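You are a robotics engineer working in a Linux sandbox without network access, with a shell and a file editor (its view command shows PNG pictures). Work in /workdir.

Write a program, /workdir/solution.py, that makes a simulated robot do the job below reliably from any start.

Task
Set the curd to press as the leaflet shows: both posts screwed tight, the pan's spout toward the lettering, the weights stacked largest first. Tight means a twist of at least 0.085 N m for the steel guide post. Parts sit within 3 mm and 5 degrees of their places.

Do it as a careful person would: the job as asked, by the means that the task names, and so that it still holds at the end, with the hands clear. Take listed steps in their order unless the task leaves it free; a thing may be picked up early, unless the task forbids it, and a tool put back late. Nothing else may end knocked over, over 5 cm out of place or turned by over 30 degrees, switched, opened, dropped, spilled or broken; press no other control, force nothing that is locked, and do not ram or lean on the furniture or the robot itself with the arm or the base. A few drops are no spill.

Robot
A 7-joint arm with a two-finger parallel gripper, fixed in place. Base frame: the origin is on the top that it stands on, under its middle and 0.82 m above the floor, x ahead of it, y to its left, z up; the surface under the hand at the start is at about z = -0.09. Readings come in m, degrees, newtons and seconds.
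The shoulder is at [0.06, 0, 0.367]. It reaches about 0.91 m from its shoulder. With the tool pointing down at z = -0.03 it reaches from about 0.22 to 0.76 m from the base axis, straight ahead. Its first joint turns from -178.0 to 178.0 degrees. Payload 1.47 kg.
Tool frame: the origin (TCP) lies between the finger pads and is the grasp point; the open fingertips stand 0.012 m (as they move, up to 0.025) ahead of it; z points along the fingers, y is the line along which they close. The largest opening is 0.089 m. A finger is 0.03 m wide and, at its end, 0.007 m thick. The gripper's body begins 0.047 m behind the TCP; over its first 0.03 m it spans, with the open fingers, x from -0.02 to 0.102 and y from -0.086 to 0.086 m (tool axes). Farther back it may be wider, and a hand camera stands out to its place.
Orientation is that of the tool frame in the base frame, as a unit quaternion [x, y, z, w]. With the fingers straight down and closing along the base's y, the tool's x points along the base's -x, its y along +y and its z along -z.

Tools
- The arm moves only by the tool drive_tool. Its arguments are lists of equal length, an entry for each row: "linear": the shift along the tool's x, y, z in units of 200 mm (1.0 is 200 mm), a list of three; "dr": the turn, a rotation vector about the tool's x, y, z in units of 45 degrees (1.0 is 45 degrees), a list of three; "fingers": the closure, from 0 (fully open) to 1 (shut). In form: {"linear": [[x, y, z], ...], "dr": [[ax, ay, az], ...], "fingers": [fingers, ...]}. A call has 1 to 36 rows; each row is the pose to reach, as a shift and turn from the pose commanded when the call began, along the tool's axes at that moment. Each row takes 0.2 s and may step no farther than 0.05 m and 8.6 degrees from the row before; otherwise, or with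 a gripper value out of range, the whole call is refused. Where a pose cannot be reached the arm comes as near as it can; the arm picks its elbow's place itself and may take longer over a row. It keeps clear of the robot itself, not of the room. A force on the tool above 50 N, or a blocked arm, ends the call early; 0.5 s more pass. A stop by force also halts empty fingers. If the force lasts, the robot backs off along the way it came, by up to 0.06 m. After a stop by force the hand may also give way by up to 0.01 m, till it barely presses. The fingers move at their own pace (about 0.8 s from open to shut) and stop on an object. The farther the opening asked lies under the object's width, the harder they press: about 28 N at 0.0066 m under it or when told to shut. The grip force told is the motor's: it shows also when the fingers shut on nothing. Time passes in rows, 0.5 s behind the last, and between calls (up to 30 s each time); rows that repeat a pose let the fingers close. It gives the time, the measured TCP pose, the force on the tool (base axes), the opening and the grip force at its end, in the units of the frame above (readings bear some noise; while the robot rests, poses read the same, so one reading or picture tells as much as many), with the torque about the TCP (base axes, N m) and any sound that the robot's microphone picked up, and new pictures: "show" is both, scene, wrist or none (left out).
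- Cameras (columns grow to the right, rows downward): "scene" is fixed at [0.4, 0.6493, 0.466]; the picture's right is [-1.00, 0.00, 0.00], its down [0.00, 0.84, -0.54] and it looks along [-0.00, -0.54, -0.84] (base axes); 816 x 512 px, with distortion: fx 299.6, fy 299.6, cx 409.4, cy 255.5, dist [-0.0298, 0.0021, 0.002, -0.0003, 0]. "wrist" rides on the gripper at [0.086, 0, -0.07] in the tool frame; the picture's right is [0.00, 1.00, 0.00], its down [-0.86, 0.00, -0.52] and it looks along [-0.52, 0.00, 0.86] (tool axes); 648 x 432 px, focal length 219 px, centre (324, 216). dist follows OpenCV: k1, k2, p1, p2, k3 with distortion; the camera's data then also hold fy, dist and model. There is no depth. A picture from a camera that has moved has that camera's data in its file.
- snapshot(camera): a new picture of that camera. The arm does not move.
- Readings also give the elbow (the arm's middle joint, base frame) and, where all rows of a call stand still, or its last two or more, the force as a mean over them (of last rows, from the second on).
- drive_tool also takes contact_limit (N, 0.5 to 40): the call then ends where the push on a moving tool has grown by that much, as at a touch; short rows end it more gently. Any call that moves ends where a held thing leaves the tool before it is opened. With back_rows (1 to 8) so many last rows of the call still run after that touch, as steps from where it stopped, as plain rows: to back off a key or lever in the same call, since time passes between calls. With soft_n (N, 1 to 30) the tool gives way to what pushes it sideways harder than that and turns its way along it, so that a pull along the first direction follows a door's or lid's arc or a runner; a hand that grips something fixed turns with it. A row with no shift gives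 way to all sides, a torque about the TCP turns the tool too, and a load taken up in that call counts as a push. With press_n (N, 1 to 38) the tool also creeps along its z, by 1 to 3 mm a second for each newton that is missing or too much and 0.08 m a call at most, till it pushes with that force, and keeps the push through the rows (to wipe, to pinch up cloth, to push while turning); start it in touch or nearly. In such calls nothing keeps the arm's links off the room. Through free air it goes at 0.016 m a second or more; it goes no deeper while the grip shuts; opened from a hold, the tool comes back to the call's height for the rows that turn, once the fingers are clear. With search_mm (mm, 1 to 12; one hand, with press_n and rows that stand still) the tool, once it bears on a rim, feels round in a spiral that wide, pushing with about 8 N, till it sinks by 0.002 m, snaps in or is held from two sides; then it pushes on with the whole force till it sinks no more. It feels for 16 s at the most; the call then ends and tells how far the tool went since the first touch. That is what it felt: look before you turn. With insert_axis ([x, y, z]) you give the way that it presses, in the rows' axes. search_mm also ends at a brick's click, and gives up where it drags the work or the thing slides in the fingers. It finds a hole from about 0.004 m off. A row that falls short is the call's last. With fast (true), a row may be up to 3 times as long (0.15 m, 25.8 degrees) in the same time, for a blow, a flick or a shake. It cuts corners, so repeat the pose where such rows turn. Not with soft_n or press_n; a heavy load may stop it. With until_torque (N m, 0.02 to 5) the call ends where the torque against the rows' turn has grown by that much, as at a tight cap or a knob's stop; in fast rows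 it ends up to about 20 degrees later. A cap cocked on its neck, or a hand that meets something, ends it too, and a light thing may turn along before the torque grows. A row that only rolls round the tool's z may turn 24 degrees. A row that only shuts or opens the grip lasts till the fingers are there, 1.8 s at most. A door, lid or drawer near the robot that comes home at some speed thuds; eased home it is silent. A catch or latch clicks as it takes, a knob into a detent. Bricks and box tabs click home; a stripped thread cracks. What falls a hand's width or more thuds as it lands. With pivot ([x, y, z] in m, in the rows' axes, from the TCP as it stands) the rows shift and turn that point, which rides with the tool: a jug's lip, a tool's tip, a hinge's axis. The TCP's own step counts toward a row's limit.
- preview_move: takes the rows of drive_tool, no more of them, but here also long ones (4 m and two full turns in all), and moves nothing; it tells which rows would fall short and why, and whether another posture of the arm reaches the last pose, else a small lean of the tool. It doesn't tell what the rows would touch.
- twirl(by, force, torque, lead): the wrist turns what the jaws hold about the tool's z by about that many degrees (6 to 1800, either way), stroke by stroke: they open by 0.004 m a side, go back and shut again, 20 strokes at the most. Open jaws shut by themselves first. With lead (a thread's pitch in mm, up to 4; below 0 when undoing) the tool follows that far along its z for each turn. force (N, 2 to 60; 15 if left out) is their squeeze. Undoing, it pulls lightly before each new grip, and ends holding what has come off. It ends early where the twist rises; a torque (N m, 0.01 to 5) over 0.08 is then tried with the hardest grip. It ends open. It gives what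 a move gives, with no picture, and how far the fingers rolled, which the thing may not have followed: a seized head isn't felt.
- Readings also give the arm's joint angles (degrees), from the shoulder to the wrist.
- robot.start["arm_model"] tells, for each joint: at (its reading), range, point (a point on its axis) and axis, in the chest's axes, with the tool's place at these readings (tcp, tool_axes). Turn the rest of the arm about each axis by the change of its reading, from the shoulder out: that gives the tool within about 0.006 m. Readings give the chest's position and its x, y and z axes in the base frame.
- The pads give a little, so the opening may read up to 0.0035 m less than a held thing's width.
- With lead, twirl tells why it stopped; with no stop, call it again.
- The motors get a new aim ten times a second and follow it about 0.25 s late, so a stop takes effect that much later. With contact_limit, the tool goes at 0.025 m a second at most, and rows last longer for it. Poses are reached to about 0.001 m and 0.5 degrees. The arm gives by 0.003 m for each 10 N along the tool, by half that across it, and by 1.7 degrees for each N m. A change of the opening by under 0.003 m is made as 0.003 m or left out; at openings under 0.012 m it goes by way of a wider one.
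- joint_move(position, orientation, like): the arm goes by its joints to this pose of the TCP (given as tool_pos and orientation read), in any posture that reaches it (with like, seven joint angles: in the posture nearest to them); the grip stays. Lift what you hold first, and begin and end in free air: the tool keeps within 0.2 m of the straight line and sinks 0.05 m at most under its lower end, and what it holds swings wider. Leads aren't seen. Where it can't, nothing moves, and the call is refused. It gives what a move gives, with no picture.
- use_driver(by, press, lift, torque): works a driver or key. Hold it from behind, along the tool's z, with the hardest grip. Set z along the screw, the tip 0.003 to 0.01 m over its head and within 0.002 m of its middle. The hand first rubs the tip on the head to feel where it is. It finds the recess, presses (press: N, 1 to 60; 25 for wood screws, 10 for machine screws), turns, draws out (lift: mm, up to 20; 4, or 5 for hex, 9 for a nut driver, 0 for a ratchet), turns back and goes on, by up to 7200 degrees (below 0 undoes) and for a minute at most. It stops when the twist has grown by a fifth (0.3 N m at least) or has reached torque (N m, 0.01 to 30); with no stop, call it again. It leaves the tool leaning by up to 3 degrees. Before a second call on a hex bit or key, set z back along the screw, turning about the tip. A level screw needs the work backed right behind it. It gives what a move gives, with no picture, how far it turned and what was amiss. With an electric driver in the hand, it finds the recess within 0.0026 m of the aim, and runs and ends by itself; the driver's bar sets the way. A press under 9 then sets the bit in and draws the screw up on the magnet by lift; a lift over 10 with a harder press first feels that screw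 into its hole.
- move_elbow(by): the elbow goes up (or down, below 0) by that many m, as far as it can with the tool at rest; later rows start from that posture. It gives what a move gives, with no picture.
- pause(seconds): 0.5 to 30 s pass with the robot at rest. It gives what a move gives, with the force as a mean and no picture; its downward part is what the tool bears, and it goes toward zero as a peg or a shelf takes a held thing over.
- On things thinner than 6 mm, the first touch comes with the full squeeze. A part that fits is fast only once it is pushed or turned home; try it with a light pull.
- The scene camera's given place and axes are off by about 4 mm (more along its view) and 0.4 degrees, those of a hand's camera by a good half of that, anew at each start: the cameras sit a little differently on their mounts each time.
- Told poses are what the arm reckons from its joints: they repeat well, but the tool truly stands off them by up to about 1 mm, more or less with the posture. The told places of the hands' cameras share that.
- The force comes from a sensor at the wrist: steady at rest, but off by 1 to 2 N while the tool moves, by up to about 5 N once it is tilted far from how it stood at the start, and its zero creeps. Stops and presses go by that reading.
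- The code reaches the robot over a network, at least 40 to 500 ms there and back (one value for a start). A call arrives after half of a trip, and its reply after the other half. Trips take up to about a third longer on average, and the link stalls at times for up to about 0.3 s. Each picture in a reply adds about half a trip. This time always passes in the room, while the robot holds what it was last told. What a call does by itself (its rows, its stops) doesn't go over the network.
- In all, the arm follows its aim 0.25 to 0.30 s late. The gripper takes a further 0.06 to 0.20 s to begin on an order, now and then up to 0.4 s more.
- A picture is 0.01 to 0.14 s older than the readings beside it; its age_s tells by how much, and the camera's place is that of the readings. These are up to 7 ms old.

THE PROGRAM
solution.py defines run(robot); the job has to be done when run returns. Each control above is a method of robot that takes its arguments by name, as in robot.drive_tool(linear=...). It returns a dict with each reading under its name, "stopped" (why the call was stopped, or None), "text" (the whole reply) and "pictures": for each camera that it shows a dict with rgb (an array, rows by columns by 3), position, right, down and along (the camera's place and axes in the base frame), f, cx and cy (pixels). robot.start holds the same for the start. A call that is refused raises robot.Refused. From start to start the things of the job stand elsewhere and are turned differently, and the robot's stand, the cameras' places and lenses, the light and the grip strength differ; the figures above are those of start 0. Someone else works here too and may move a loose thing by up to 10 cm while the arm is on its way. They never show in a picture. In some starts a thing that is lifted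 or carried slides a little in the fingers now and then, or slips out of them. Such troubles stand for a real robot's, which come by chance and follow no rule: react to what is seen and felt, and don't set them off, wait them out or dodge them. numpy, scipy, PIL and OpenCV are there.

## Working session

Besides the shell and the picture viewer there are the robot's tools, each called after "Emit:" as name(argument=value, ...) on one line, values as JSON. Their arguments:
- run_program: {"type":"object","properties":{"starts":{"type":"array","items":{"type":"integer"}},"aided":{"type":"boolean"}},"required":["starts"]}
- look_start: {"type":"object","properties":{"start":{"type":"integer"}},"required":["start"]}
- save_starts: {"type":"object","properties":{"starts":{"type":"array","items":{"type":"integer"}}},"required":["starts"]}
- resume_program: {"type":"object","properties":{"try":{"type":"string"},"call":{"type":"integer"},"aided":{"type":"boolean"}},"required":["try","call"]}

Start 0 reads:
time: 0.0
tool_pos: [0.5224, 0.1113, 0.2421]
orientation: [0.001, 1.0, 0.0, 0.0]
force: [0.0, 0.0, 0.0]
ft_torque: [0.0, 0.0, 0.0]
width: 0.0889
grasp_force: 0.0
joint angles: [-61.0, 37.9, 83.9, 120.4, -43.4, 62.9, -135.3]
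elbow: [0.195, -0.1361, 0.5951]
chest position: [-0.0001, -0.0, 0.3669]
chest axes: [[1.0, 0.0, 0.0], [0.0, 1.0, 0.0], [0.0, 0.0, 1.0]]
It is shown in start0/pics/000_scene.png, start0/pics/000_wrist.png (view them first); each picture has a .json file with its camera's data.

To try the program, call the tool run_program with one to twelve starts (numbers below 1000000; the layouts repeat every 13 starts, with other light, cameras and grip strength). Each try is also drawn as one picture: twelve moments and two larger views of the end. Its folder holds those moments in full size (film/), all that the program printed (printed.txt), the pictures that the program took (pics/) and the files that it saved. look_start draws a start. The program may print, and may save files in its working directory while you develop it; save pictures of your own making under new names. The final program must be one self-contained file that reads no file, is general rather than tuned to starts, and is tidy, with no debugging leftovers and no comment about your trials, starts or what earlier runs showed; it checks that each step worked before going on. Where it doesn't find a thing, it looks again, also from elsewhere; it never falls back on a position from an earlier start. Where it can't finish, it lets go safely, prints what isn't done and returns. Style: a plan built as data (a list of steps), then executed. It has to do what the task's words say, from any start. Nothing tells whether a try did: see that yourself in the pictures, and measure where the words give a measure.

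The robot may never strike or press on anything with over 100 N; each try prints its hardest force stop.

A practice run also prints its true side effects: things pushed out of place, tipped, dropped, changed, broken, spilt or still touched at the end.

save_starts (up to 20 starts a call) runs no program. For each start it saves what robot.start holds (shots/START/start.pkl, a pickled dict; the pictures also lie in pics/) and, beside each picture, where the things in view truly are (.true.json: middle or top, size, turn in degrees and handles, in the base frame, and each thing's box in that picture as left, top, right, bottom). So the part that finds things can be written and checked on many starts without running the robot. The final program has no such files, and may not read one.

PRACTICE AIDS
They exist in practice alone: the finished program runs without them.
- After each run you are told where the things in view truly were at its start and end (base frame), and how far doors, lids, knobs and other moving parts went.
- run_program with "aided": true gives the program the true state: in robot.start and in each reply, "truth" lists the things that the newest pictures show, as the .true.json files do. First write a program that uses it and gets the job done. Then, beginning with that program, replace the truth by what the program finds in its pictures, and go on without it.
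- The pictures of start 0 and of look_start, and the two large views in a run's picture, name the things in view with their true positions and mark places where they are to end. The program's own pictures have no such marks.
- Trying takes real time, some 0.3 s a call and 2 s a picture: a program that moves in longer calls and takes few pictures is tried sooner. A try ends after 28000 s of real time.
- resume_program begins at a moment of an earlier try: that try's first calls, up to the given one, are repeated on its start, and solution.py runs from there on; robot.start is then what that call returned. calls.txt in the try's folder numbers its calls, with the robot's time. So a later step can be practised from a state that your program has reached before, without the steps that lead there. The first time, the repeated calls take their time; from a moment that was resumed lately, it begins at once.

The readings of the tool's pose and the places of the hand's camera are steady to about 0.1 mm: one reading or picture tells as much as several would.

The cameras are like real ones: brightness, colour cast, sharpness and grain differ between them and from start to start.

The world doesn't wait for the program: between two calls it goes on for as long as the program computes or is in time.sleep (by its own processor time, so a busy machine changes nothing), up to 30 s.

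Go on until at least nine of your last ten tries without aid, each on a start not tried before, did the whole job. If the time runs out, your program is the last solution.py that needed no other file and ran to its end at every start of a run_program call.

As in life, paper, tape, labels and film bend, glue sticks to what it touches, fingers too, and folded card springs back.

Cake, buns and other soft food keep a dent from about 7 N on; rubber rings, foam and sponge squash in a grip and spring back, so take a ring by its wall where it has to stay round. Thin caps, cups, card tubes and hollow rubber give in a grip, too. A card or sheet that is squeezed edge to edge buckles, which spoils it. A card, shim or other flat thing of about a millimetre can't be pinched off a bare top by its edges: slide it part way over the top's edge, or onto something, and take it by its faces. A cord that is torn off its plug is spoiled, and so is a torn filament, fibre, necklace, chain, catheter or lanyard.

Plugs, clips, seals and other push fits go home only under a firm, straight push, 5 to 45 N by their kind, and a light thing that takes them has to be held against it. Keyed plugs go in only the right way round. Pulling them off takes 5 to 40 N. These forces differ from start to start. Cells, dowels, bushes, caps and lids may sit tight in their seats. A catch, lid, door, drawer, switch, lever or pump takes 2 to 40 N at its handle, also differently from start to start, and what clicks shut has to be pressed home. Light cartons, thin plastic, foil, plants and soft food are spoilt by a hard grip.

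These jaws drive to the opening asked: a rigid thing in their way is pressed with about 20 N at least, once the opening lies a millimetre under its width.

```bash
cd /workdir; ls -laR . | head -50; cat start0/pics/*.json
```

```text
.:
total 16
drwxr-xr-x  4 agent agent 4096 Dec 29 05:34 .
drwxr-xr-x 22 root  root  4096 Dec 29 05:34 ..
drwxr-xr-x  2 agent agent 4096 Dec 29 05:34 pics
drwxr-xr-x  3 agent agent 4096 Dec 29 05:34 start0

./pics:
total 8
drwxr-xr-x 2 agent agent 4096 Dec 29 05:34 .
drwxr-xr-x 4 agent agent 4096 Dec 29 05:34 ..

./start0:
total 12
drwxr-xr-x 3 agent agent 4096 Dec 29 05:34 .
drwxr-xr-x 4 agent agent 4096 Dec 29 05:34 ..
drwxr-xr-x 2 agent agent 4096 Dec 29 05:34 pics

./start0/pics:
total 1208
drwxr-xr-x 2 agent agent   4096 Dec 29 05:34 .
drwxr-xr-x 3 agent agent   4096 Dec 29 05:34 ..
-rw-r--r-- 1 agent agent    268 Jan  1  1970 000_scene.json
-rw-r--r-- 1 agent agent 727053 Jan  1  1970 000_scene.png
-rw-r--r-- 1 agent agent    195 Jan  1  1970 000_wrist.json
-rw-r--r-- 1 agent agent 489217 Jan  1  1970 000_wrist.png
{"position": [0.4, 0.6493, 0.466], "right": [-1.0, 0.002, 0.0], "down": [0.0017, 0.8399, -0.5427], "along": [-0.0011, -0.5427, -0.8399], "f": 299.6, "cx": 409.4, "cy": 255.5, "fy": 299.6, "dist": [-0.0298, 0.0021, 0.002, -0.0003, 0], "model": "radial", "age_s": 0.043}{"position": [0.4357, 0.1115, 0.3119], "right": [0.0032, 1.0, 0.0006], "down": [0.8557, -0.0031, 0.5175], "along": [0.5175, -0.0011, -0.8557], "f": 219.4, "cx": 324.0, "cy": 216.0, "age_s": 0.03}
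```

View /workdir/start0/pics/000_scene.png

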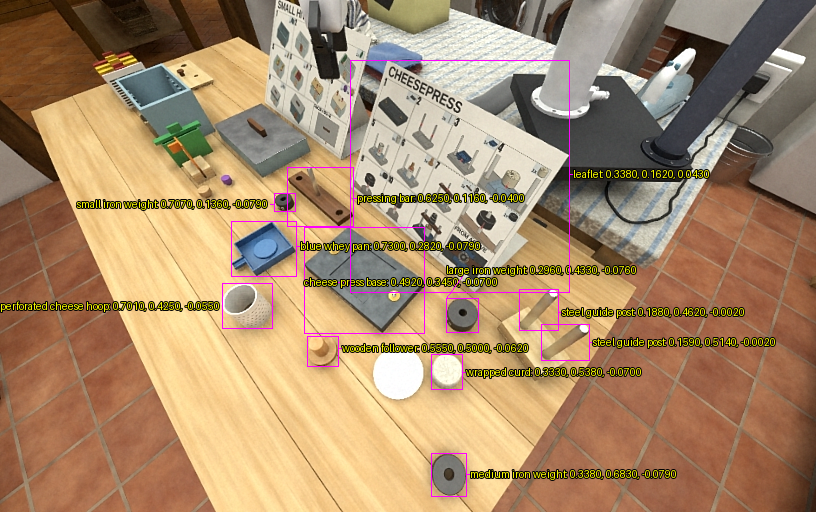

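View /workdir/start0/pics/000_wrist.png

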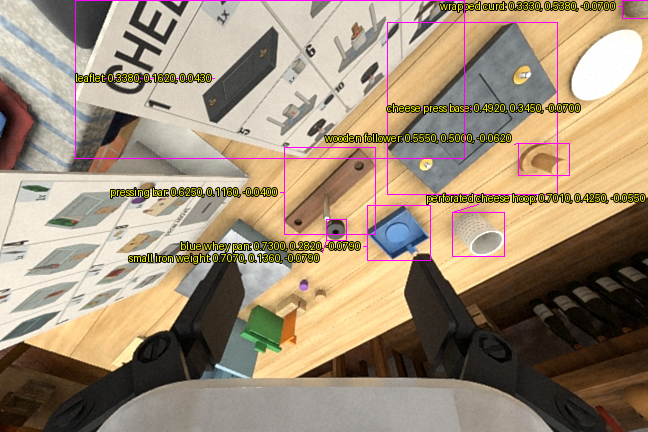

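Emit:
save_starts(starts=[0,1,2,3,4,5,6,7,8,9,10,11,12])

```text
shots/0: start.pkl, pics/000_scene.true.json, pics/000_wrist.true.json
shots/1: start.pkl, pics/000_scene.true.json, pics/000_wrist.true.json
shots/2: start.pkl, pics/000_scene.true.json, pics/000_wrist.true.json
shots/3: start.pkl, pics/000_scene.true.json, pics/000_wrist.true.json
shots/4: start.pkl, pics/000_scene.true.json, pics/000_wrist.true.json
shots/5: start.pkl, pics/000_scene.true.json, pics/000_wrist.true.json
shots/6: start.pkl, pics/000_scene.true.json, pics/000_wrist.true.json
shots/7: start.pkl, pics/000_scene.true.json, pics/000_wrist.true.json
shots/8: start.pkl, pics/000_scene.true.json, pics/000_wrist.true.json
shots/9: start.pkl, pics/000_scene.true.json, pics/000_wrist.true.json
shots/10: start.pkl, pics/000_scene.true.json, pics/000_wrist.true.json
shots/11: start.pkl, pics/000_scene.true.json, pics/000_wrist.true.json
shots/12: start.pkl, pics/000_scene.true.json, pics/000_wrist.true.json
```

```bash
cd /workdir; ls -R shots | head -40; cat shots/0/pics/*true.json; nproc; free -g; python3 -V; pip list 2>/dev/null
```

```text
shots:
0
1
10
11
12
2
3
4
5
6
7
8
9

shots/0:
pics
start.pkl

shots/0/pics:
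000_scene.json
000_scene.png
000_scene.true.json
000_wrist.json
000_wrist.png
000_wrist.true.json

shots/1:
pics
start.pkl

shots/1/pics:
000_scene.json
000_scene.png
000_scene.true.json
000_wrist.json
000_wrist.png
000_wrist.true.json

shots/10:
{"time_s": 0.0, "things": [{"name": "cheese press base", "centre": [0.492, 0.345, -0.07], "size": [0.22, 0.13, 0.039], "yaw": 141.0, "tilt": 0, "foot_top_z": [-0.09, -0.051], "box": [304, 227, 424, 333]}, {"name": "blue whey pan", "centre": [0.73, 0.282, -0.079], "size": [0.096, 0.122, 0.022], "yaw": 132.0, "tilt": 0, "foot_top_z": [-0.09, -0.068], "box": [231, 221, 296, 276]}, {"name": "wrapped curd", "centre": [0.333, 0.538, -0.07], "size": [0.051, 0.051, 0.04], "yaw": -81.0, "tilt": 0, "foot_top_z": [-0.09, -0.05], "box": [431, 354, 462, 389]}, {"name": "perforated cheese hoop", "centre": [0.701, 0.425, -0.055], "size": [0.061, 0.061, 0.07], "yaw": 120.0, "tilt": 0, "foot_top_z": [-0.09, -0.02], "box": [222, 283, 272, 328]}, {"name": "wooden follower", "centre": [0.555, 0.5, -0.062], "size": [0.053, 0.053, 0.056], "yaw": -96.0, "tilt": 0, "foot_top_z": [-0.09, -0.034], "box": [307, 336, 338, 366]}, {"name": "pressing bar", "centre": [0.625, 0.116, -0.04], "size": [0.212, 0.044, 0.1], "yaw": 136.0, "tilt": 0, "foot_top_z": [-0.09, 0.01], "box": [287, 167, 353, 226]}, {"name": "large iron weight", "centre": [0.296, 0.433, -0.076], "size": [0.058, 0.058, 0.028], "yaw": -76.0, "tilt": 0, "foot_top_z": [-0.09, -0.062], "box": [446, 298, 478, 332]}, {"name": "medium iron weight", "centre": [0.338, 0.683, -0.079], "size": [0.05, 0.05, 0.023], "yaw": 136.0, "tilt": 0, "foot_top_z": [-0.09, -0.067], "box": [431, 453, 466, 496]}, {"name": "small iron weight", "centre": [0.707, 0.136, -0.079], "size": [0.042, 0.042, 0.022], "yaw": -29.0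, "tilt": 0, "foot_top_z": [-0.09, -0.068], "box": [274, 193, 295, 211]}, {"name": "steel guide post", "centre": [0.188, 0.462, -0.002], "size": [0.016, 0.016, 0.16], "yaw": 119.0, "tilt": 0, "foot_top_z": [-0.082, 0.078], "box": [519, 289, 558, 330]}, {"name": "steel guide post", "centre": [0.159, 0.514, -0.002], "size": [0.016, 0.016, 0.16], "yaw": 119.0, "tilt": 0, "foot_top_z": [-0.082, 0.078], "box": [541, 324, 589, 360]}, {"name": "leaflet", "centre": [0.338, 0.162, 0.043], "size": [0.42, 0.193, 0.265], "yaw": 133.0, "tilt": 0, "foot_top_z": [-0.09, 0.175], "box": [350, 60, 569, 292]}]}{"time_s": 0.0, "things": [{"name": "cheese press base", "centre": [0.492, 0.345, -0.07], "size": [0.22, 0.13, 0.039], "yaw": 141.0, "tilt": 0, "foot_top_z": [-0.09, -0.051], "box": [387, 22, 557, 194]}, {"name": "blue whey pan", "centre": [0.73, 0.282, -0.079], "size": [0.096, 0.122, 0.022], "yaw": 132.0, "tilt": 0, "foot_top_z": [-0.09, -0.068], "box": [367, 205, 430, 260]}, {"name": "wrapped curd", "centre": [0.333, 0.538, -0.07], "size": [0.051, 0.051, 0.04], "yaw": -81.0, "tilt": 0, "foot_top_z": [-0.09, -0.05], "box": [622, 0, 648, 18]}, {"name": "perforated cheese hoop", "centre": [0.701, 0.425, -0.055], "size": [0.061, 0.061, 0.07], "yaw": 120.0, "tilt": 0, "foot_top_z": [-0.09, -0.02], "box": [452, 212, 504, 256]}, {"name": "wooden follower", "centre": [0.555, 0.5, -0.062], "size": [0.053, 0.053, 0.056], "yaw": -96.0, "tilt": 0, "foot_top_z": [-0.09, -0.034], "box": [518, 143, 569, 175]}, {"name": "pressing bar", "centre": [0.625, 0.116, -0.04], "size": [0.212, 0.044, 0.1], "yaw": 136.0, "tilt": 0, "foot_top_z": [-0.09, 0.01], "box": [284, 147, 375, 234]}, {"name": "large iron weight", "centre": [0.296, 0.433, -0.076], "size": [0.058, 0.058, 0.028], "yaw": -76.0, "tilt": 0,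 "foot_top_z": [-0.09, -0.062]}, {"name": "medium iron weight", "centre": [0.338, 0.683, -0.079], "size": [0.05, 0.05, 0.023], "yaw": 136.0, "tilt": 0, "foot_top_z": [-0.09, -0.067]}, {"name": "small iron weight", "centre": [0.707, 0.136, -0.079], "size": [0.042, 0.042, 0.022], "yaw": -29.0, "tilt": 0, "foot_top_z": [-0.09, -0.068], "box": [326, 219, 346, 240]}, {"name": "steel guide post", "centre": [0.188, 0.462, -0.002], "size": [0.016, 0.016, 0.16], "yaw": 119.0, "tilt": 0, "foot_top_z": [-0.082, 0.078]}, {"name": "steel guide post", "centre": [0.159, 0.514, -0.002], "size": [0.016, 0.016, 0.16], "yaw": 119.0, "tilt": 0, "foot_top_z": [-0.082, 0.078]}, {"name": "leaflet", "centre": [0.338, 0.162, 0.043], "size": [0.42, 0.193, 0.265], "yaw": 133.0, "tilt": 0, "foot_top_z": [-0.09, 0.175], "box": [75, 0, 464, 158]}]}2
               total        used        free      shared  buff/cache   available
Mem:               3           0           3           0           0           3
Swap:              0           0           0
Python 3.13.15
```

```bash
cd /workdir; python3 -c "
import pickle,json,numpy as np
s=pickle.load(open('shots/0/start.pkl','rb'))
for k,v in s.items():
    if k=='pictures':
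        for c,p in v.items(): print(c,{a:(b.shape if a=='rgb' else b) for a,b in p.items()})
    else: print(k,v)
for i in range(13):
    print('---',i)
    s=pickle.load(open(f'shots/{i}/start.pkl','rb'))
    print(s['tool_pos'],s['orientation'], {c:(p['rgb'].shape,p['position'],p['f']) for c,p in s['pictures'].items()})
    t=json.load(open(f'shots/{i}/pics/000_scene.true.json'))
    for x in t['things']: print('  ',x['name'],x['centre'],x['size'],x['yaw'],x['foot_top_z'], round(float(np.hypot(*x['centre'][:2])),3), 'box' in x)
"; python3 -c "import cv2,scipy,numpy;print(cv2.__version__,scipy.__version__,numpy.__version__)"; python3 -c "import torch"; python3 -c "import matplotlib"; which gcc g++ cc
```

```text
stopped None
text time: 0.0
tool_pos: [0.5224, 0.1113, 0.2421]
orientation: [0.001, 1.0, 0.0, 0.0]
force: [0.0, 0.0, 0.0]
ft_torque: [0.0, 0.0, 0.0]
width: 0.0889
grasp_force: 0.0
joint angles: [-61.0, 37.9, 83.9, 120.4, -43.4, 62.9, -135.3]
elbow: [0.195, -0.1361, 0.5951]
chest position: [-0.0001, -0.0, 0.3669]
chest axes: [[1.0, 0.0, 0.0], [0.0, 1.0, 0.0], [0.0, 0.0, 1.0]]
time 0.0
tool_pos [0.5224, 0.1113, 0.2421]
orientation [0.001, 1.0, 0.0, 0.0]
force [0.0, 0.0, 0.0]
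ft_torque [0.0, 0.0, 0.0]
width 0.0889
grasp_force 0.0
joint angles [-61.0, 37.9, 83.9, 120.4, -43.4, 62.9, -135.3]
elbow [0.195, -0.1361, 0.5951]
chest position [-0.0001, -0.0, 0.3669]
chest axes [[1.0, 0.0, 0.0], [0.0, 1.0, 0.0], [0.0, 0.0, 1.0]]
scene {'position': array([0.4   , 0.6493, 0.466 ]), 'right': array([-1.   ,  0.002,  0.   ]), 'down': array([ 0.0017,  0.8399, -0.5427]), 'along': array([-0.0011, -0.5427, -0.8399]), 'f': 299.6, 'cx': 409.4, 'cy': 255.5, 'fy': 299.6, 'dist': array([-0.0298,  0.0021,  0.002 , -0.0003,  0.    ]), 'model': 'radial', 'age_s': 0.043, 'rgb': (512, 816, 3)}
wrist {'position': array([0.4357, 0.1115, 0.3119]), 'right': array([3.2e-03, 1.0e+00, 6.0e-04]), 'down': array([ 0.8557, -0.0031,  0.5175]), 'along': array([ 0.5175, -0.0011, -0.8557]), 'f': 219.4, 'cx': 324.0, 'cy': 216.0, 'age_s': 0.03, 'rgb': (432, 648, 3)}
arm_model {'at': [-60.96, 37.93, 83.87, 120.37, -43.37, 62.93, -135.35], 'range': [[-175.0, 175.0], [-116.0, 118.0], [-175.0, 175.0], [-3.0, 181.0], [-175.0, 175.0], [-95.0, 178.0], [-175.0, 175.0]], 'point': [[0.06, 0.0, 0.0], [0.06, 0.0, 0.0], [0.1474, -0.1575, 0.2311], [0.1952, -0.136, 0.2277], [0.4681, 0.058, 0.1219], [0.4681, 0.058, 0.1219], [0.5222, 0.1113, 0.0248]], 'axis': [[0.0, 0.0, 1.0], [0.8743, 0.4854, 0.0], [0.2984, -0.5375, 0.7887], [-0.2873, 0.7374, 0.6113], [0.6344, 0.6247, -0.4554], [-0.7017, 0.7125, -0.0001], [-0.0003, -0.0004, -1.0]], 'slides': [False, False, False, False, False, False, False], 'tcp': [0.5222, 0.1113, -0.125], 'tool_axes': [[-1.0, 0.0016, 0.0003], [0.0016, 1.0, -0.0004], [-0.0003, -0.0004, -1.0]]}
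--- 0
[0.5224, 0.1113, 0.2421] [0.001, 1.0, 0.0, 0.0] {'scene': ((512, 816, 3), array([0.4   , 0.6493, 0.466 ]), 299.6), 'wrist': ((432, 648, 3), array([0.4357, 0.1115, 0.3119]), 219.4)}
   cheese press base [0.492, 0.345, -0.07] [0.22, 0.13, 0.039] 141.0 [-0.09, -0.051] 0.601 True
   blue whey pan [0.73, 0.282, -0.079] [0.096, 0.122, 0.022] 132.0 [-0.09, -0.068] 0.783 True
   wrapped curd [0.333, 0.538, -0.07] [0.051, 0.051, 0.04] -81.0 [-0.09, -0.05] 0.633 True
   perforated cheese hoop [0.701, 0.425, -0.055] [0.061, 0.061, 0.07] 120.0 [-0.09, -0.02] 0.82 True
   wooden follower [0.555, 0.5, -0.062] [0.053, 0.053, 0.056] -96.0 [-0.09, -0.034] 0.747 True
   pressing bar [0.625, 0.116, -0.04] [0.212, 0.044, 0.1] 136.0 [-0.09, 0.01] 0.636 True
   large iron weight [0.296, 0.433, -0.076] [0.058, 0.058, 0.028] -76.0 [-0.09, -0.062] 0.525 True
   medium iron weight [0.338, 0.683, -0.079] [0.05, 0.05, 0.023] 136.0 [-0.09, -0.067] 0.762 True
   small iron weight [0.707, 0.136, -0.079] [0.042, 0.042, 0.022] -29.0 [-0.09, -0.068] 0.72 True
   steel guide post [0.188, 0.462, -0.002] [0.016, 0.016, 0.16] 119.0 [-0.082, 0.078] 0.499 True
   steel guide post [0.159, 0.514, -0.002] [0.016, 0.016, 0.16] 119.0 [-0.082, 0.078] 0.538 True
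   leaflet [0.338, 0.162, 0.043] [0.42, 0.193, 0.265] 133.0 [-0.09, 0.175] 0.375 True
--- 1
[0.3313, 0.2156, 0.2454] [0.0, 1.0, 0.0, 0.0] {'scene': ((512, 816, 3), array([0.3998, 0.6493, 0.626 ]), 431.1), 'wrist': ((432, 648, 3), array([0.2456, 0.2149, 0.3153]), 219.4)}
   cheese press base [0.524, 0.174, -0.07] [0.22, 0.13, 0.039] 136.0 [-0.09, -0.051] 0.552 True
   blue whey pan [0.771, 0.25, -0.079] [0.096, 0.122, 0.022] 148.0 [-0.09, -0.068] 0.811 True
   wrapped curd [0.48, 0.483, -0.07] [0.051, 0.051, 0.04] -45.0 [-0.09, -0.05] 0.681 True
   perforated cheese hoop [0.701, 0.374, -0.055] [0.061, 0.061, 0.07] 77.0 [-0.09, -0.02] 0.795 True
   wooden follower [0.708, 0.098, -0.062] [0.053, 0.053, 0.056] 8.0 [-0.09, -0.034] 0.715 True
   pressing bar [0.721, -0.059, -0.04] [0.212, 0.044, 0.1] 128.0 [-0.09, 0.01] 0.723 True
   large iron weight [0.208, 0.256, -0.076] [0.058, 0.058, 0.028] 16.0 [-0.09, -0.062] 0.33 True
   medium iron weight [0.426, 0.567, -0.079] [0.05, 0.05, 0.023] -163.0 [-0.09, -0.067] 0.709 True
   small iron weight [0.631, 0.27, -0.079] [0.042, 0.042, 0.022] -115.0 [-0.09, -0.068] 0.686 True
   steel guide post [0.341, 0.375, -0.002] [0.016, 0.016, 0.16] 125.0 [-0.082, 0.078] 0.507 True
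   steel guide post [0.306, 0.424, -0.002] [0.016, 0.016, 0.16] 125.0 [-0.082, 0.078] 0.523 True
   leaflet [0.371, 0.031, 0.043] [0.42, 0.193, 0.265] 137.0 [-0.09, 0.175] 0.372 True
   drilled post rest [0.324, 0.399, -0.072] [0.11, 0.064, 0.036] 125.0 [-0.09, -0.054] 0.514 True
   curd stand [0.486, 0.395, -0.087] [0.088, 0.088, 0.006] 135.0 [-0.09, -0.084] 0.626 True
--- 2
[0.5119, -0.1522, 0.2591] [0.0, 1.0, 0.0, 0.0] {'scene': ((512, 816, 3), array([0.0499, 0.6492, 0.6262]), 321.1), 'wrist': ((432, 648, 3), array([ 0.4258, -0.1525,  0.3292]), 219.4)}
   cheese press base [0.524, 0.24, -0.07] [0.22, 0.13, 0.039] 142.0 [-0.09, -0.051] 0.576 True
   blue whey pan [0.753, 0.35, -0.079] [0.096, 0.122, 0.022] -136.0 [-0.09, -0.068] 0.83 True
   wrapped curd [0.487, 0.45, -0.066] [0.051, 0.051, 0.04] 50.0 [-0.092, -0.04] 0.663 True
   perforated cheese hoop [0.585, 0.383, -0.055] [0.061, 0.061, 0.07] 129.0 [-0.09, -0.02] 0.699 True
   wooden follower [0.681, 0.139, -0.062] [0.053, 0.053, 0.056] 17.0 [-0.09, -0.034] 0.695 True
   pressing bar [0.601, -0.052, -0.04] [0.212, 0.044, 0.1] 46.0 [-0.09, 0.01] 0.603 True
   large iron weight [0.36, 0.338, -0.076] [0.058, 0.058, 0.028] -69.0 [-0.09, -0.062] 0.494 True
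   medium iron weight [0.298, 0.476, -0.079] [0.05, 0.05, 0.023] 7.0 [-0.09, -0.067] 0.562 True
   small iron weight [0.743, 0.025, -0.079] [0.042, 0.042, 0.022] -3.0 [-0.09, -0.068] 0.743 True
   steel guide post [0.23, 0.313, -0.002] [0.016, 0.016, 0.16] 147.0 [-0.082, 0.078] 0.388 True
   steel guide post [0.179, 0.346, -0.002] [0.016, 0.016, 0.16] 147.0 [-0.082, 0.078] 0.39 True
   leaflet [0.342, 0.06, 0.043] [0.42, 0.193, 0.265] 135.0 [-0.09, 0.175] 0.347 True
   leaflet [0.707, -0.354, 0.043] [0.42, 0.193, 0.265] 135.0 [-0.09, 0.175] 0.791 True
4.12.0 1.16.1 2.3.5Traceback (most recent call last):
  File "<string>", line 13, in <module>
    for x in t['things']: print('  ',x['name'],x['centre'],x['size'],x['yaw'],x['foot_top_z'], round(float(np.hypot(*x['centre'][:2])),3), 'box' in x)
                                                           ~^^^^^^^^
KeyError: 'size'
Traceback (most recent call last):
  File "<string>", line 1, in <module>
    import torch
ModuleNotFoundError: No module named 'torch'
Traceback (most recent call last):
  File "<string>", line 1, in <module>
    import matplotlib
ModuleNotFoundError: No module named 'matplotlib'
which: no gcc in (/usr/local/sbin:/usr/local/bin:/usr/sbin:/usr/bin:/sbin:/bin)
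which: no g++ in (/usr/local/sbin:/usr/local/bin:/usr/sbin:/usr/bin:/sbin:/bin)
which: no cc in (/usr/local/sbin:/usr/local/bin:/usr/sbin:/usr/bin:/sbin:/bin)
```

View /workdir/shots/0/pics/000_scene.png

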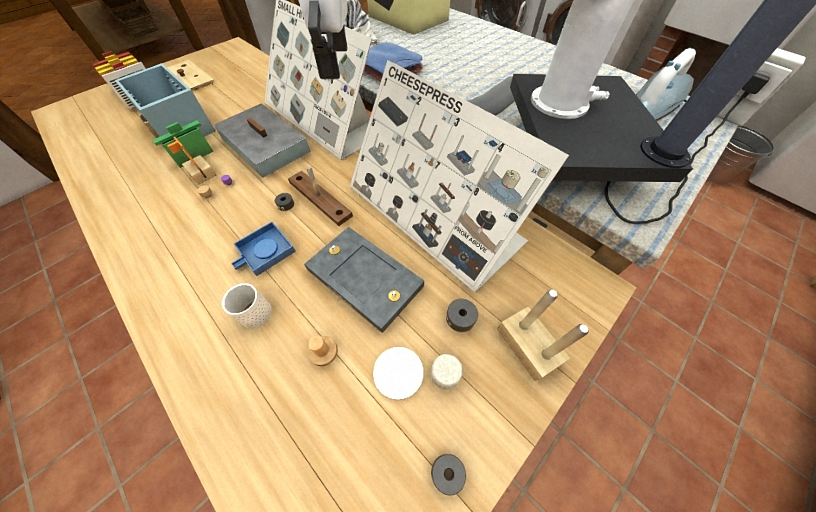

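```bash
cd /workdir; python3 -c "
import pickle,json,numpy as np
for i in range(2,13):
    print('---',i)
    s=pickle.load(open(f'shots/{i}/start.pkl','rb'))
    print(s['tool_pos'],s['orientation'], {c:(p['rgb'].shape,p['position'].tolist(),p['f']) for c,p in s['pictures'].items()})
    t=json.load(open(f'shots/{i}/pics/000_scene.true.json'))
    for x in t['things']:
        if 'size' in x: print('  ',x['name'][:14],x['centre'],x['yaw'],x.get('tilt'), round(float(np.hypot(*x['centre'][:2])),2), '' if 'box' in x else 'NOBOX')
        else: print('  ',x)
"
python3 -c "
import cv2,numpy as np
ims=[cv2.resize(cv2.imread(f'shots/{i}/pics/000_scene.png'),(816,512)) for i in range(1,13)]
for k in range(3):
    a=ims[4*k:4*k+4]
    cv2.imwrite(f'pics/m{k}.png',np.vstack([np.hstack(a[:2]),np.hstack(a[2:])]))
"
```

```text
--- 2
[0.5119, -0.1522, 0.2591] [0.0, 1.0, 0.0, 0.0] {'scene': ((512, 816, 3), [0.0499, 0.6492, 0.6262], 321.1), 'wrist': ((432, 648, 3), [0.4258, -0.1525, 0.3292], 219.4)}
   cheese press b [0.524, 0.24, -0.07] 142.0 0 0.58 
   blue whey pan [0.753, 0.35, -0.079] -136.0 0 0.83 
   wrapped curd [0.487, 0.45, -0.066] 50.0 11 0.66 
   perforated che [0.585, 0.383, -0.055] 129.0 0 0.7 
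   wooden followe [0.681, 0.139, -0.062] 17.0 0 0.7 
   pressing bar [0.601, -0.052, -0.04] 46.0 0 0.6 
   large iron wei [0.36, 0.338, -0.076] -69.0 0 0.49 
   medium iron we [0.298, 0.476, -0.079] 7.0 0 0.56 
   small iron wei [0.743, 0.025, -0.079] -3.0 0 0.74 
   steel guide po [0.23, 0.313, -0.002] 147.0 0 0.39 
   steel guide po [0.179, 0.346, -0.002] 147.0 0 0.39 
   leaflet [0.342, 0.06, 0.043] 135.0 0 0.35 
   leaflet [0.707, -0.354, 0.043] 135.0 0 0.79 
   {'name': 'sock', 'centre': [0.245, -0.288, 0.005], 'corners': [[0.125, -0.424, 0.003], [0.436, -0.262, 0.007], [0.394, -0.213, 0.004], [0.063, -0.372, 0.003]], 'top_z': 0.011, 'own_corners': [[0.436, -0.262, 0.007], [0.239, -0.198, 0.002], [0.063, -0.372, 0.003], [0.125, -0.424, 0.003]], 'lies_open': 1.0, 'neck': [0.291, -0.265, 0.002], 'box': [236, 180, 333, 221]}
   folded blue t- [0.497, -0.488, 0.03] 46.0 0 0.7 
   folded red t-s [0.496, -0.48, 0.01] 44.0 0 0.69 
--- 3
[0.2856, -0.2551, 0.2208] [-0.001, 1.0, -0.001, 0.0] {'scene': ((512, 816, 3), [0.4005, 0.4991, 0.4664], 421.0), 'wrist': ((432, 648, 3), [0.2, -0.2548, 0.2908], 219.4)}
   cheese press b [0.553, -0.208, -0.07] 97.0 0 0.59 
   blue whey pan [0.701, -0.472, -0.079] 51.0 0 0.85 
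   wrapped curd [0.465, 0.08, -0.07] 89.0 0 0.47 
   perforated che [0.709, -0.267, -0.055] -22.0 0 0.76 
   wooden followe [0.741, -0.144, -0.062] 88.0 0 0.75 
   pressing bar [0.474, -0.474, -0.04] -98.0 0 0.67 
   large iron wei [0.545, -0.007, -0.076] -65.0 0 0.55 
   medium iron we [0.816, 0.004, -0.079] 38.0 0 0.82 
   small iron wei [0.575, -0.474, -0.079] -106.0 0 0.75 
   steel guide po [0.546, 0.09, -0.002] 62.0 0 0.55 
   steel guide po [0.574, 0.143, -0.002] 62.0 0 0.59 
   leaflet [0.318, -0.197, 0.043] 92.0 0 0.37 
   {'name': 'sock', 'centre': [0.019, -0.377, 0.005], 'corners': [[-0.161, -0.388, 0.003], [0.173, -0.494, 0.007], [0.179, -0.429, 0.004], [-0.168, -0.308, 0.003]], 'top_z': 0.011, 'own_corners': [[0.173, -0.494, 0.007], [0.079, -0.309, 0.002], [-0.168, -0.308, 0.003], [-0.161, -0.388, 0.003]], 'lies_open': 1.0, 'neck': [0.069, -0.393, 0.002], 'box': [691, 242, 826, 319]}
--- 4
[0.2585, 0.3576, 0.2627] [0.001, 1.0, -0.001, 0.0] {'scene': ((512, 816, 3), [0.3996, 0.6496, 0.6259], 337.6), 'wrist': ((432, 648, 3), [0.1726, 0.3572, 0.3327], 219.4)}
   cheese press b [0.479, 0.267, -0.07] 135.0 0 0.55 
   blue whey pan [0.664, 0.193, -0.079] 131.0 0 0.69 
   wrapped curd [0.541, 0.44, -0.07] 23.0 0 0.7 
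   perforated che [0.646, 0.38, -0.055] 118.0 0 0.75 
   wooden followe [0.733, 0.323, -0.062] -80.0 0 0.8 
   pressing bar [0.638, 0.052, -0.04] -47.0 0 0.64 
   large iron wei [0.493, 0.566, -0.076] 18.0 0 0.75 
   medium iron we [0.322, 0.375, -0.079] -53.0 0 0.49 
   small iron wei [0.76, 0.092, -0.079] 39.0 0 0.77 
   steel guide po [0.255, 0.426, -0.002] 158.0 0 0.5 
   steel guide po [0.2, 0.449, -0.002] 158.0 0 0.49 
   drilled post r [0.227, 0.438, -0.072] 158.0 0 0.49 
   curd stand [0.416, 0.465, -0.087] 135.0 0 0.62 
   leaflet [0.398, 0.051, 0.043] 127.0 0 0.4 
--- 5
[0.5318, -0.0493, 0.2405] [0.0, 1.0, 0.0, 0.0] {'scene': ((512, 816, 3), [0.0501, 0.4994, 0.6259], 312.2), 'wrist': ((432, 648, 3), [0.4469, -0.0492, 0.3105], 219.4)}
   cheese press b [0.465, 0.242, -0.07] 131.0 0 0.52 
   blue whey pan [0.789, 0.222, -0.079] 36.0 0 0.82 
   wrapped curd [0.413, 0.597, -0.07] -99.0 0 0.73 
   perforated che [0.603, 0.385, -0.055] 122.0 0 0.72 
   wooden followe [0.533, 0.443, -0.062] -153.0 0 0.69 
   pressing bar [0.623, 0.063, -0.04] 133.0 0 0.63 
   large iron wei [0.329, 0.411, -0.076] 21.0 0 0.53 
   medium iron we [0.234, 0.467, -0.079] 119.0 0 0.52 
   small iron wei [0.624, 0.164, -0.079] 131.0 0 0.65 
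   steel guide po [0.161, 0.357, -0.002] 107.0 0 0.39 
   steel guide po [0.144, 0.414, -0.002] 107.0 0 0.44 
   leaflet [0.351, 0.09, 0.043] 135.0 0 0.36 
   leaflet [0.671, -0.319, 0.043] 135.0 0 0.74 
   hive roof [0.827, -0.177, -0.055] 135.0 0 0.85 
--- 6
[0.4357, -0.156, 0.2943] [0.0, 1.0, 0.0, 0.0] {'scene': ((512, 816, 3), [0.0501, 0.4991, 0.7093], 434.9), 'wrist': ((432, 648, 3), [0.3498, -0.1553, 0.3646], 219.4)}
   cheese press b [0.499, -0.022, 0.02] 136.0 0 0.5 
   blue whey pan [0.337, -0.196, 0.011] 55.0 0 0.39 
   wrapped curd [0.599, -0.375, 0.02] 96.0 0 0.71 
   perforated che [0.225, -0.024, 0.035] 145.0 0 0.23 
   wooden followe [0.435, -0.35, 0.028] -77.0 0 0.56 
   pressing bar [0.301, 0.173, 0.05] -50.0 0 0.35 
   large iron wei [0.64, -0.13, 0.014] -54.0 0 0.65 
   medium iron we [0.379, -0.072, 0.011] 34.0 0 0.39 
   small iron wei [0.242, 0.1, 0.011] -91.0 0 0.26 
   steel guide po [0.754, -0.149, 0.088] -77.0 0 0.77 
   steel guide po [0.768, -0.208, 0.088] -77.0 0 0.8 
   curd stand [0.504, -0.253, 0.003] -45.0 0 0.56 
   leaflet [0.621, 0.128, 0.133] -45.0 0 0.63 
   drilled post r [0.761, -0.179, 0.018] -77.0 0 0.78 
--- 7
[0.0721, 0.4835, 0.1971] [0.0, 1.0, 0.001, 0.0] {'scene': ((512, 816, 3), [0.2199, 0.6496, 0.6259], 430.3), 'wrist': ((432, 648, 3), [-0.0139, 0.4841, 0.2669], 219.4)}
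   cheese press b [0.468, 0.303, -0.07] 134.0 0 0.56 
   blue whey pan [0.674, 0.199, -0.079] -51.0 0 0.7 
   wrapped curd [0.412, 0.574, -0.064] 163.0 0 0.71 
   perforated che [0.725, 0.366, -0.055] -155.0 0 0.81 
   wooden followe [0.555, 0.543, -0.062] -122.0 0 0.78 
   pressing bar [0.763, 0.132, -0.04] -125.0 0 0.77 
   large iron wei [0.152, 0.461, -0.076] -1.0 0 0.49 
   medium iron we [0.226, 0.603, -0.079] -50.0 0 0.64 
   small iron wei [0.632, 0.315, -0.079] -7.0 0 0.71 
   steel guide po [0.295, 0.46, -0.002] 137.0 0 0.55 
   steel guide po [0.251, 0.501, -0.002] 137.0 0 0.56 
   drilled post r [0.273, 0.481, -0.072] 137.0 0 0.55 
   leaflet [0.326, 0.182, 0.043] 134.0 0 0.37 
--- 8
[0.4252, -0.3128, 0.2032] [0.0, 1.0, 0.0, 0.0] {'scene': ((512, 816, 3), [0.2205, 0.6492, 0.4663], 440.4), 'wrist': ((432, 648, 3), [0.339, -0.3126, 0.2733], 219.4)}
   cheese press b [0.564, -0.07, -0.07] 85.0 0 0.57 
   blue whey pan [0.576, -0.351, -0.079] -14.0 0 0.67 
   wrapped curd [0.628, 0.254, -0.07] -125.0 0 0.68 
   perforated che [0.803, -0.09, -0.055] 113.0 0 0.81 
   wooden followe [0.751, 0.003, -0.062] -134.0 0 0.75 
   pressing bar [0.444, -0.315, -0.04] -75.0 0 0.54 
   large iron wei [0.313, 0.256, -0.076] 79.0 0 0.4 
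   medium iron we [0.457, 0.116, -0.079] 111.0 0 0.47 
   small iron wei [0.755, -0.369, -0.079] -57.0 0 0.84 
   steel guide po [0.497, 0.201, -0.002] 93.0 0 0.54 
   steel guide po [0.493, 0.261, -0.002] 93.0 0 0.56 
   leaflet [0.279, -0.016, 0.043] 91.0 0 0.28 
   leaflet [0.25, -0.6, 0.043] 90.0 0 0.65 
   hive roof [0.46, -0.61, -0.055] 90.0 0 0.76 
   purple cell pl [0.613, -0.53, -0.078] 90.0 0 0.81 
   cork bung [0.673, -0.53, -0.078] 90.0 0 0.86 
--- 9
[0.1784, 0.3716, 0.2022] [0.002, 1.0, -0.001, 0.0] {'scene': ((512, 816, 3), [0.3997, 0.6494, 0.466], 354.2), 'wrist': ((432, 648, 3), [0.0922, 0.3713, 0.2723], 219.4)}
   cheese press b [0.487, 0.322, -0.07] 148.0 0 0.58 
   blue whey pan [0.658, 0.208, -0.079] 142.0 0 0.69 
   wrapped curd [0.445, 0.605, -0.07] -7.0 0 0.75 
   perforated che [0.656, 0.378, -0.055] 149.0 0 0.76 
   wooden followe [0.604, 0.459, -0.062] -122.0 0 0.76 
   pressing bar [0.631, 0.065, -0.04] 135.0 0 0.63 
   large iron wei [0.318, 0.407, -0.076] 128.0 0 0.52 
   medium iron we [0.129, 0.419, -0.079] 125.0 0 0.44 
   small iron wei [0.72, 0.129, -0.079] 140.0 0 0.73 
   steel guide po [0.281, 0.542, -0.002] 136.0 0 0.61 
   steel guide po [0.238, 0.584, -0.002] 136.0 0 0.63 
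   leaflet [0.299, 0.21, 0.043] 135.0 0 0.37 
   drilled post r [0.26, 0.563, -0.072] 136.0 0 0.62 
   curd stand [0.38, 0.501, -0.087] 135.0 0 0.63 
--- 10
[0.0962, 0.4698, 0.2699] [0.0, 1.0, 0.0, 0.0] {'scene': ((512, 816, 3), [0.0502, 0.6492, 0.4661], 403.9), 'wrist': ((432, 648, 3), [0.0108, 0.4687, 0.3399], 219.4)}
   cheese press b [0.516, 0.288, -0.07] 134.0 0 0.59 
   blue whey pan [0.713, 0.185, -0.079] 106.0 0 0.74 
   wrapped curd [0.267, 0.562, -0.07] 39.0 0 0.62 
   perforated che [0.671, 0.447, -0.055] -159.0 0 0.81 
   wooden followe [0.351, 0.373, -0.062] -118.0 0 0.51 
   pressing bar [0.643, 0.034, -0.04] 141.0 0 0.64 
   large iron wei [0.565, 0.494, -0.076] 46.0 0 0.75 
   medium iron we [0.462, 0.605, -0.079] 117.0 0 0.76 
   small iron wei [0.746, 0.031, -0.079] -43.0 0 0.75 
   steel guide po [0.205, 0.4, -0.002] 166.0 0 0.45 
   steel guide po [0.147, 0.414, -0.002] 166.0 0 0.44 
   drilled post r [0.176, 0.407, -0.072] 166.0 0 0.44 
--- 11
[0.0532, 0.4285, 0.2085] [0.0, 1.0, 0.001, 0.0] {'scene': ((512, 816, 3), [0.2199, 0.6494, 0.626], 350.1), 'wrist': ((432, 648, 3), [-0.0322, 0.4279, 0.2785], 219.4)}
   cheese press b [0.459, 0.246, -0.07] 157.0 0 0.52 
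   blue whey pan [0.764, 0.33, -0.079] -141.0 0 0.83 
   wrapped curd [0.202, 0.476, -0.07] -136.0 0 0.52 
   perforated che [0.61, 0.509, -0.055] -85.0 0 0.79 
   wooden followe [0.554, 0.431, -0.062] 64.0 0 0.7 
   pressing bar [0.641, 0.02, -0.04] 141.0 0 0.64 
   large iron wei [0.281, 0.33, -0.076] -130.0 0 0.43 
   medium iron we [0.462, 0.581, -0.079] -37.0 0 0.74 
   small iron wei [0.768, 0.06, -0.079] -37.0 0 0.77 
   steel guide po [0.327, 0.523, -0.002] 165.0 0 0.62 
   steel guide po [0.269, 0.539, -0.002] 165.0 0 0.6 
   drilled post r [0.298, 0.531, -0.072] 165.0 0 0.61 
--- 12
[0.444, -0.1317, 0.3569] [-0.001, 1.0, 0.0, 0.0] {'scene': ((512, 816, 3), [0.4003, -0.649, 0.5494], 397.8), 'wrist': ((432, 648, 3), [0.3586, -0.1327, 0.4271], 219.4)}
   cheese press b [0.476, -0.026, 0.02] 145.0 0 0.48 
   blue whey pan [0.211, 0.028, 0.011] 144.0 0 0.21 
   wrapped curd [0.389, -0.343, 0.026] -173.0 0 0.52 
   perforated che [0.238, -0.208, 0.035] -169.0 0 0.32 
   wooden followe [0.43, -0.17, 0.028] -71.0 0 0.46 
   pressing bar [0.345, 0.207, 0.05] -121.0 0 0.4 
   large iron wei [0.506, -0.402, 0.014] 36.0 0 0.65 
   medium iron we [0.575, -0.166, 0.011] -118.0 0 0.6 
   small iron wei [0.262, 0.285, 0.011] 8.0 0 0.39 
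   steel guide po [0.677, -0.205, 0.088] -27.0 0 0.71 
   steel guide po [0.731, -0.232, 0.088] -27.0 0 0.77 
   curd stand [0.413, -0.309, 0.003] -56.0 0 0.52 
   leaflet [0.641, 0.102, 0.133] -45.0 0 0.65 
   drilled post r [0.704, -0.219, 0.018] -27.0 0 0.74 
```

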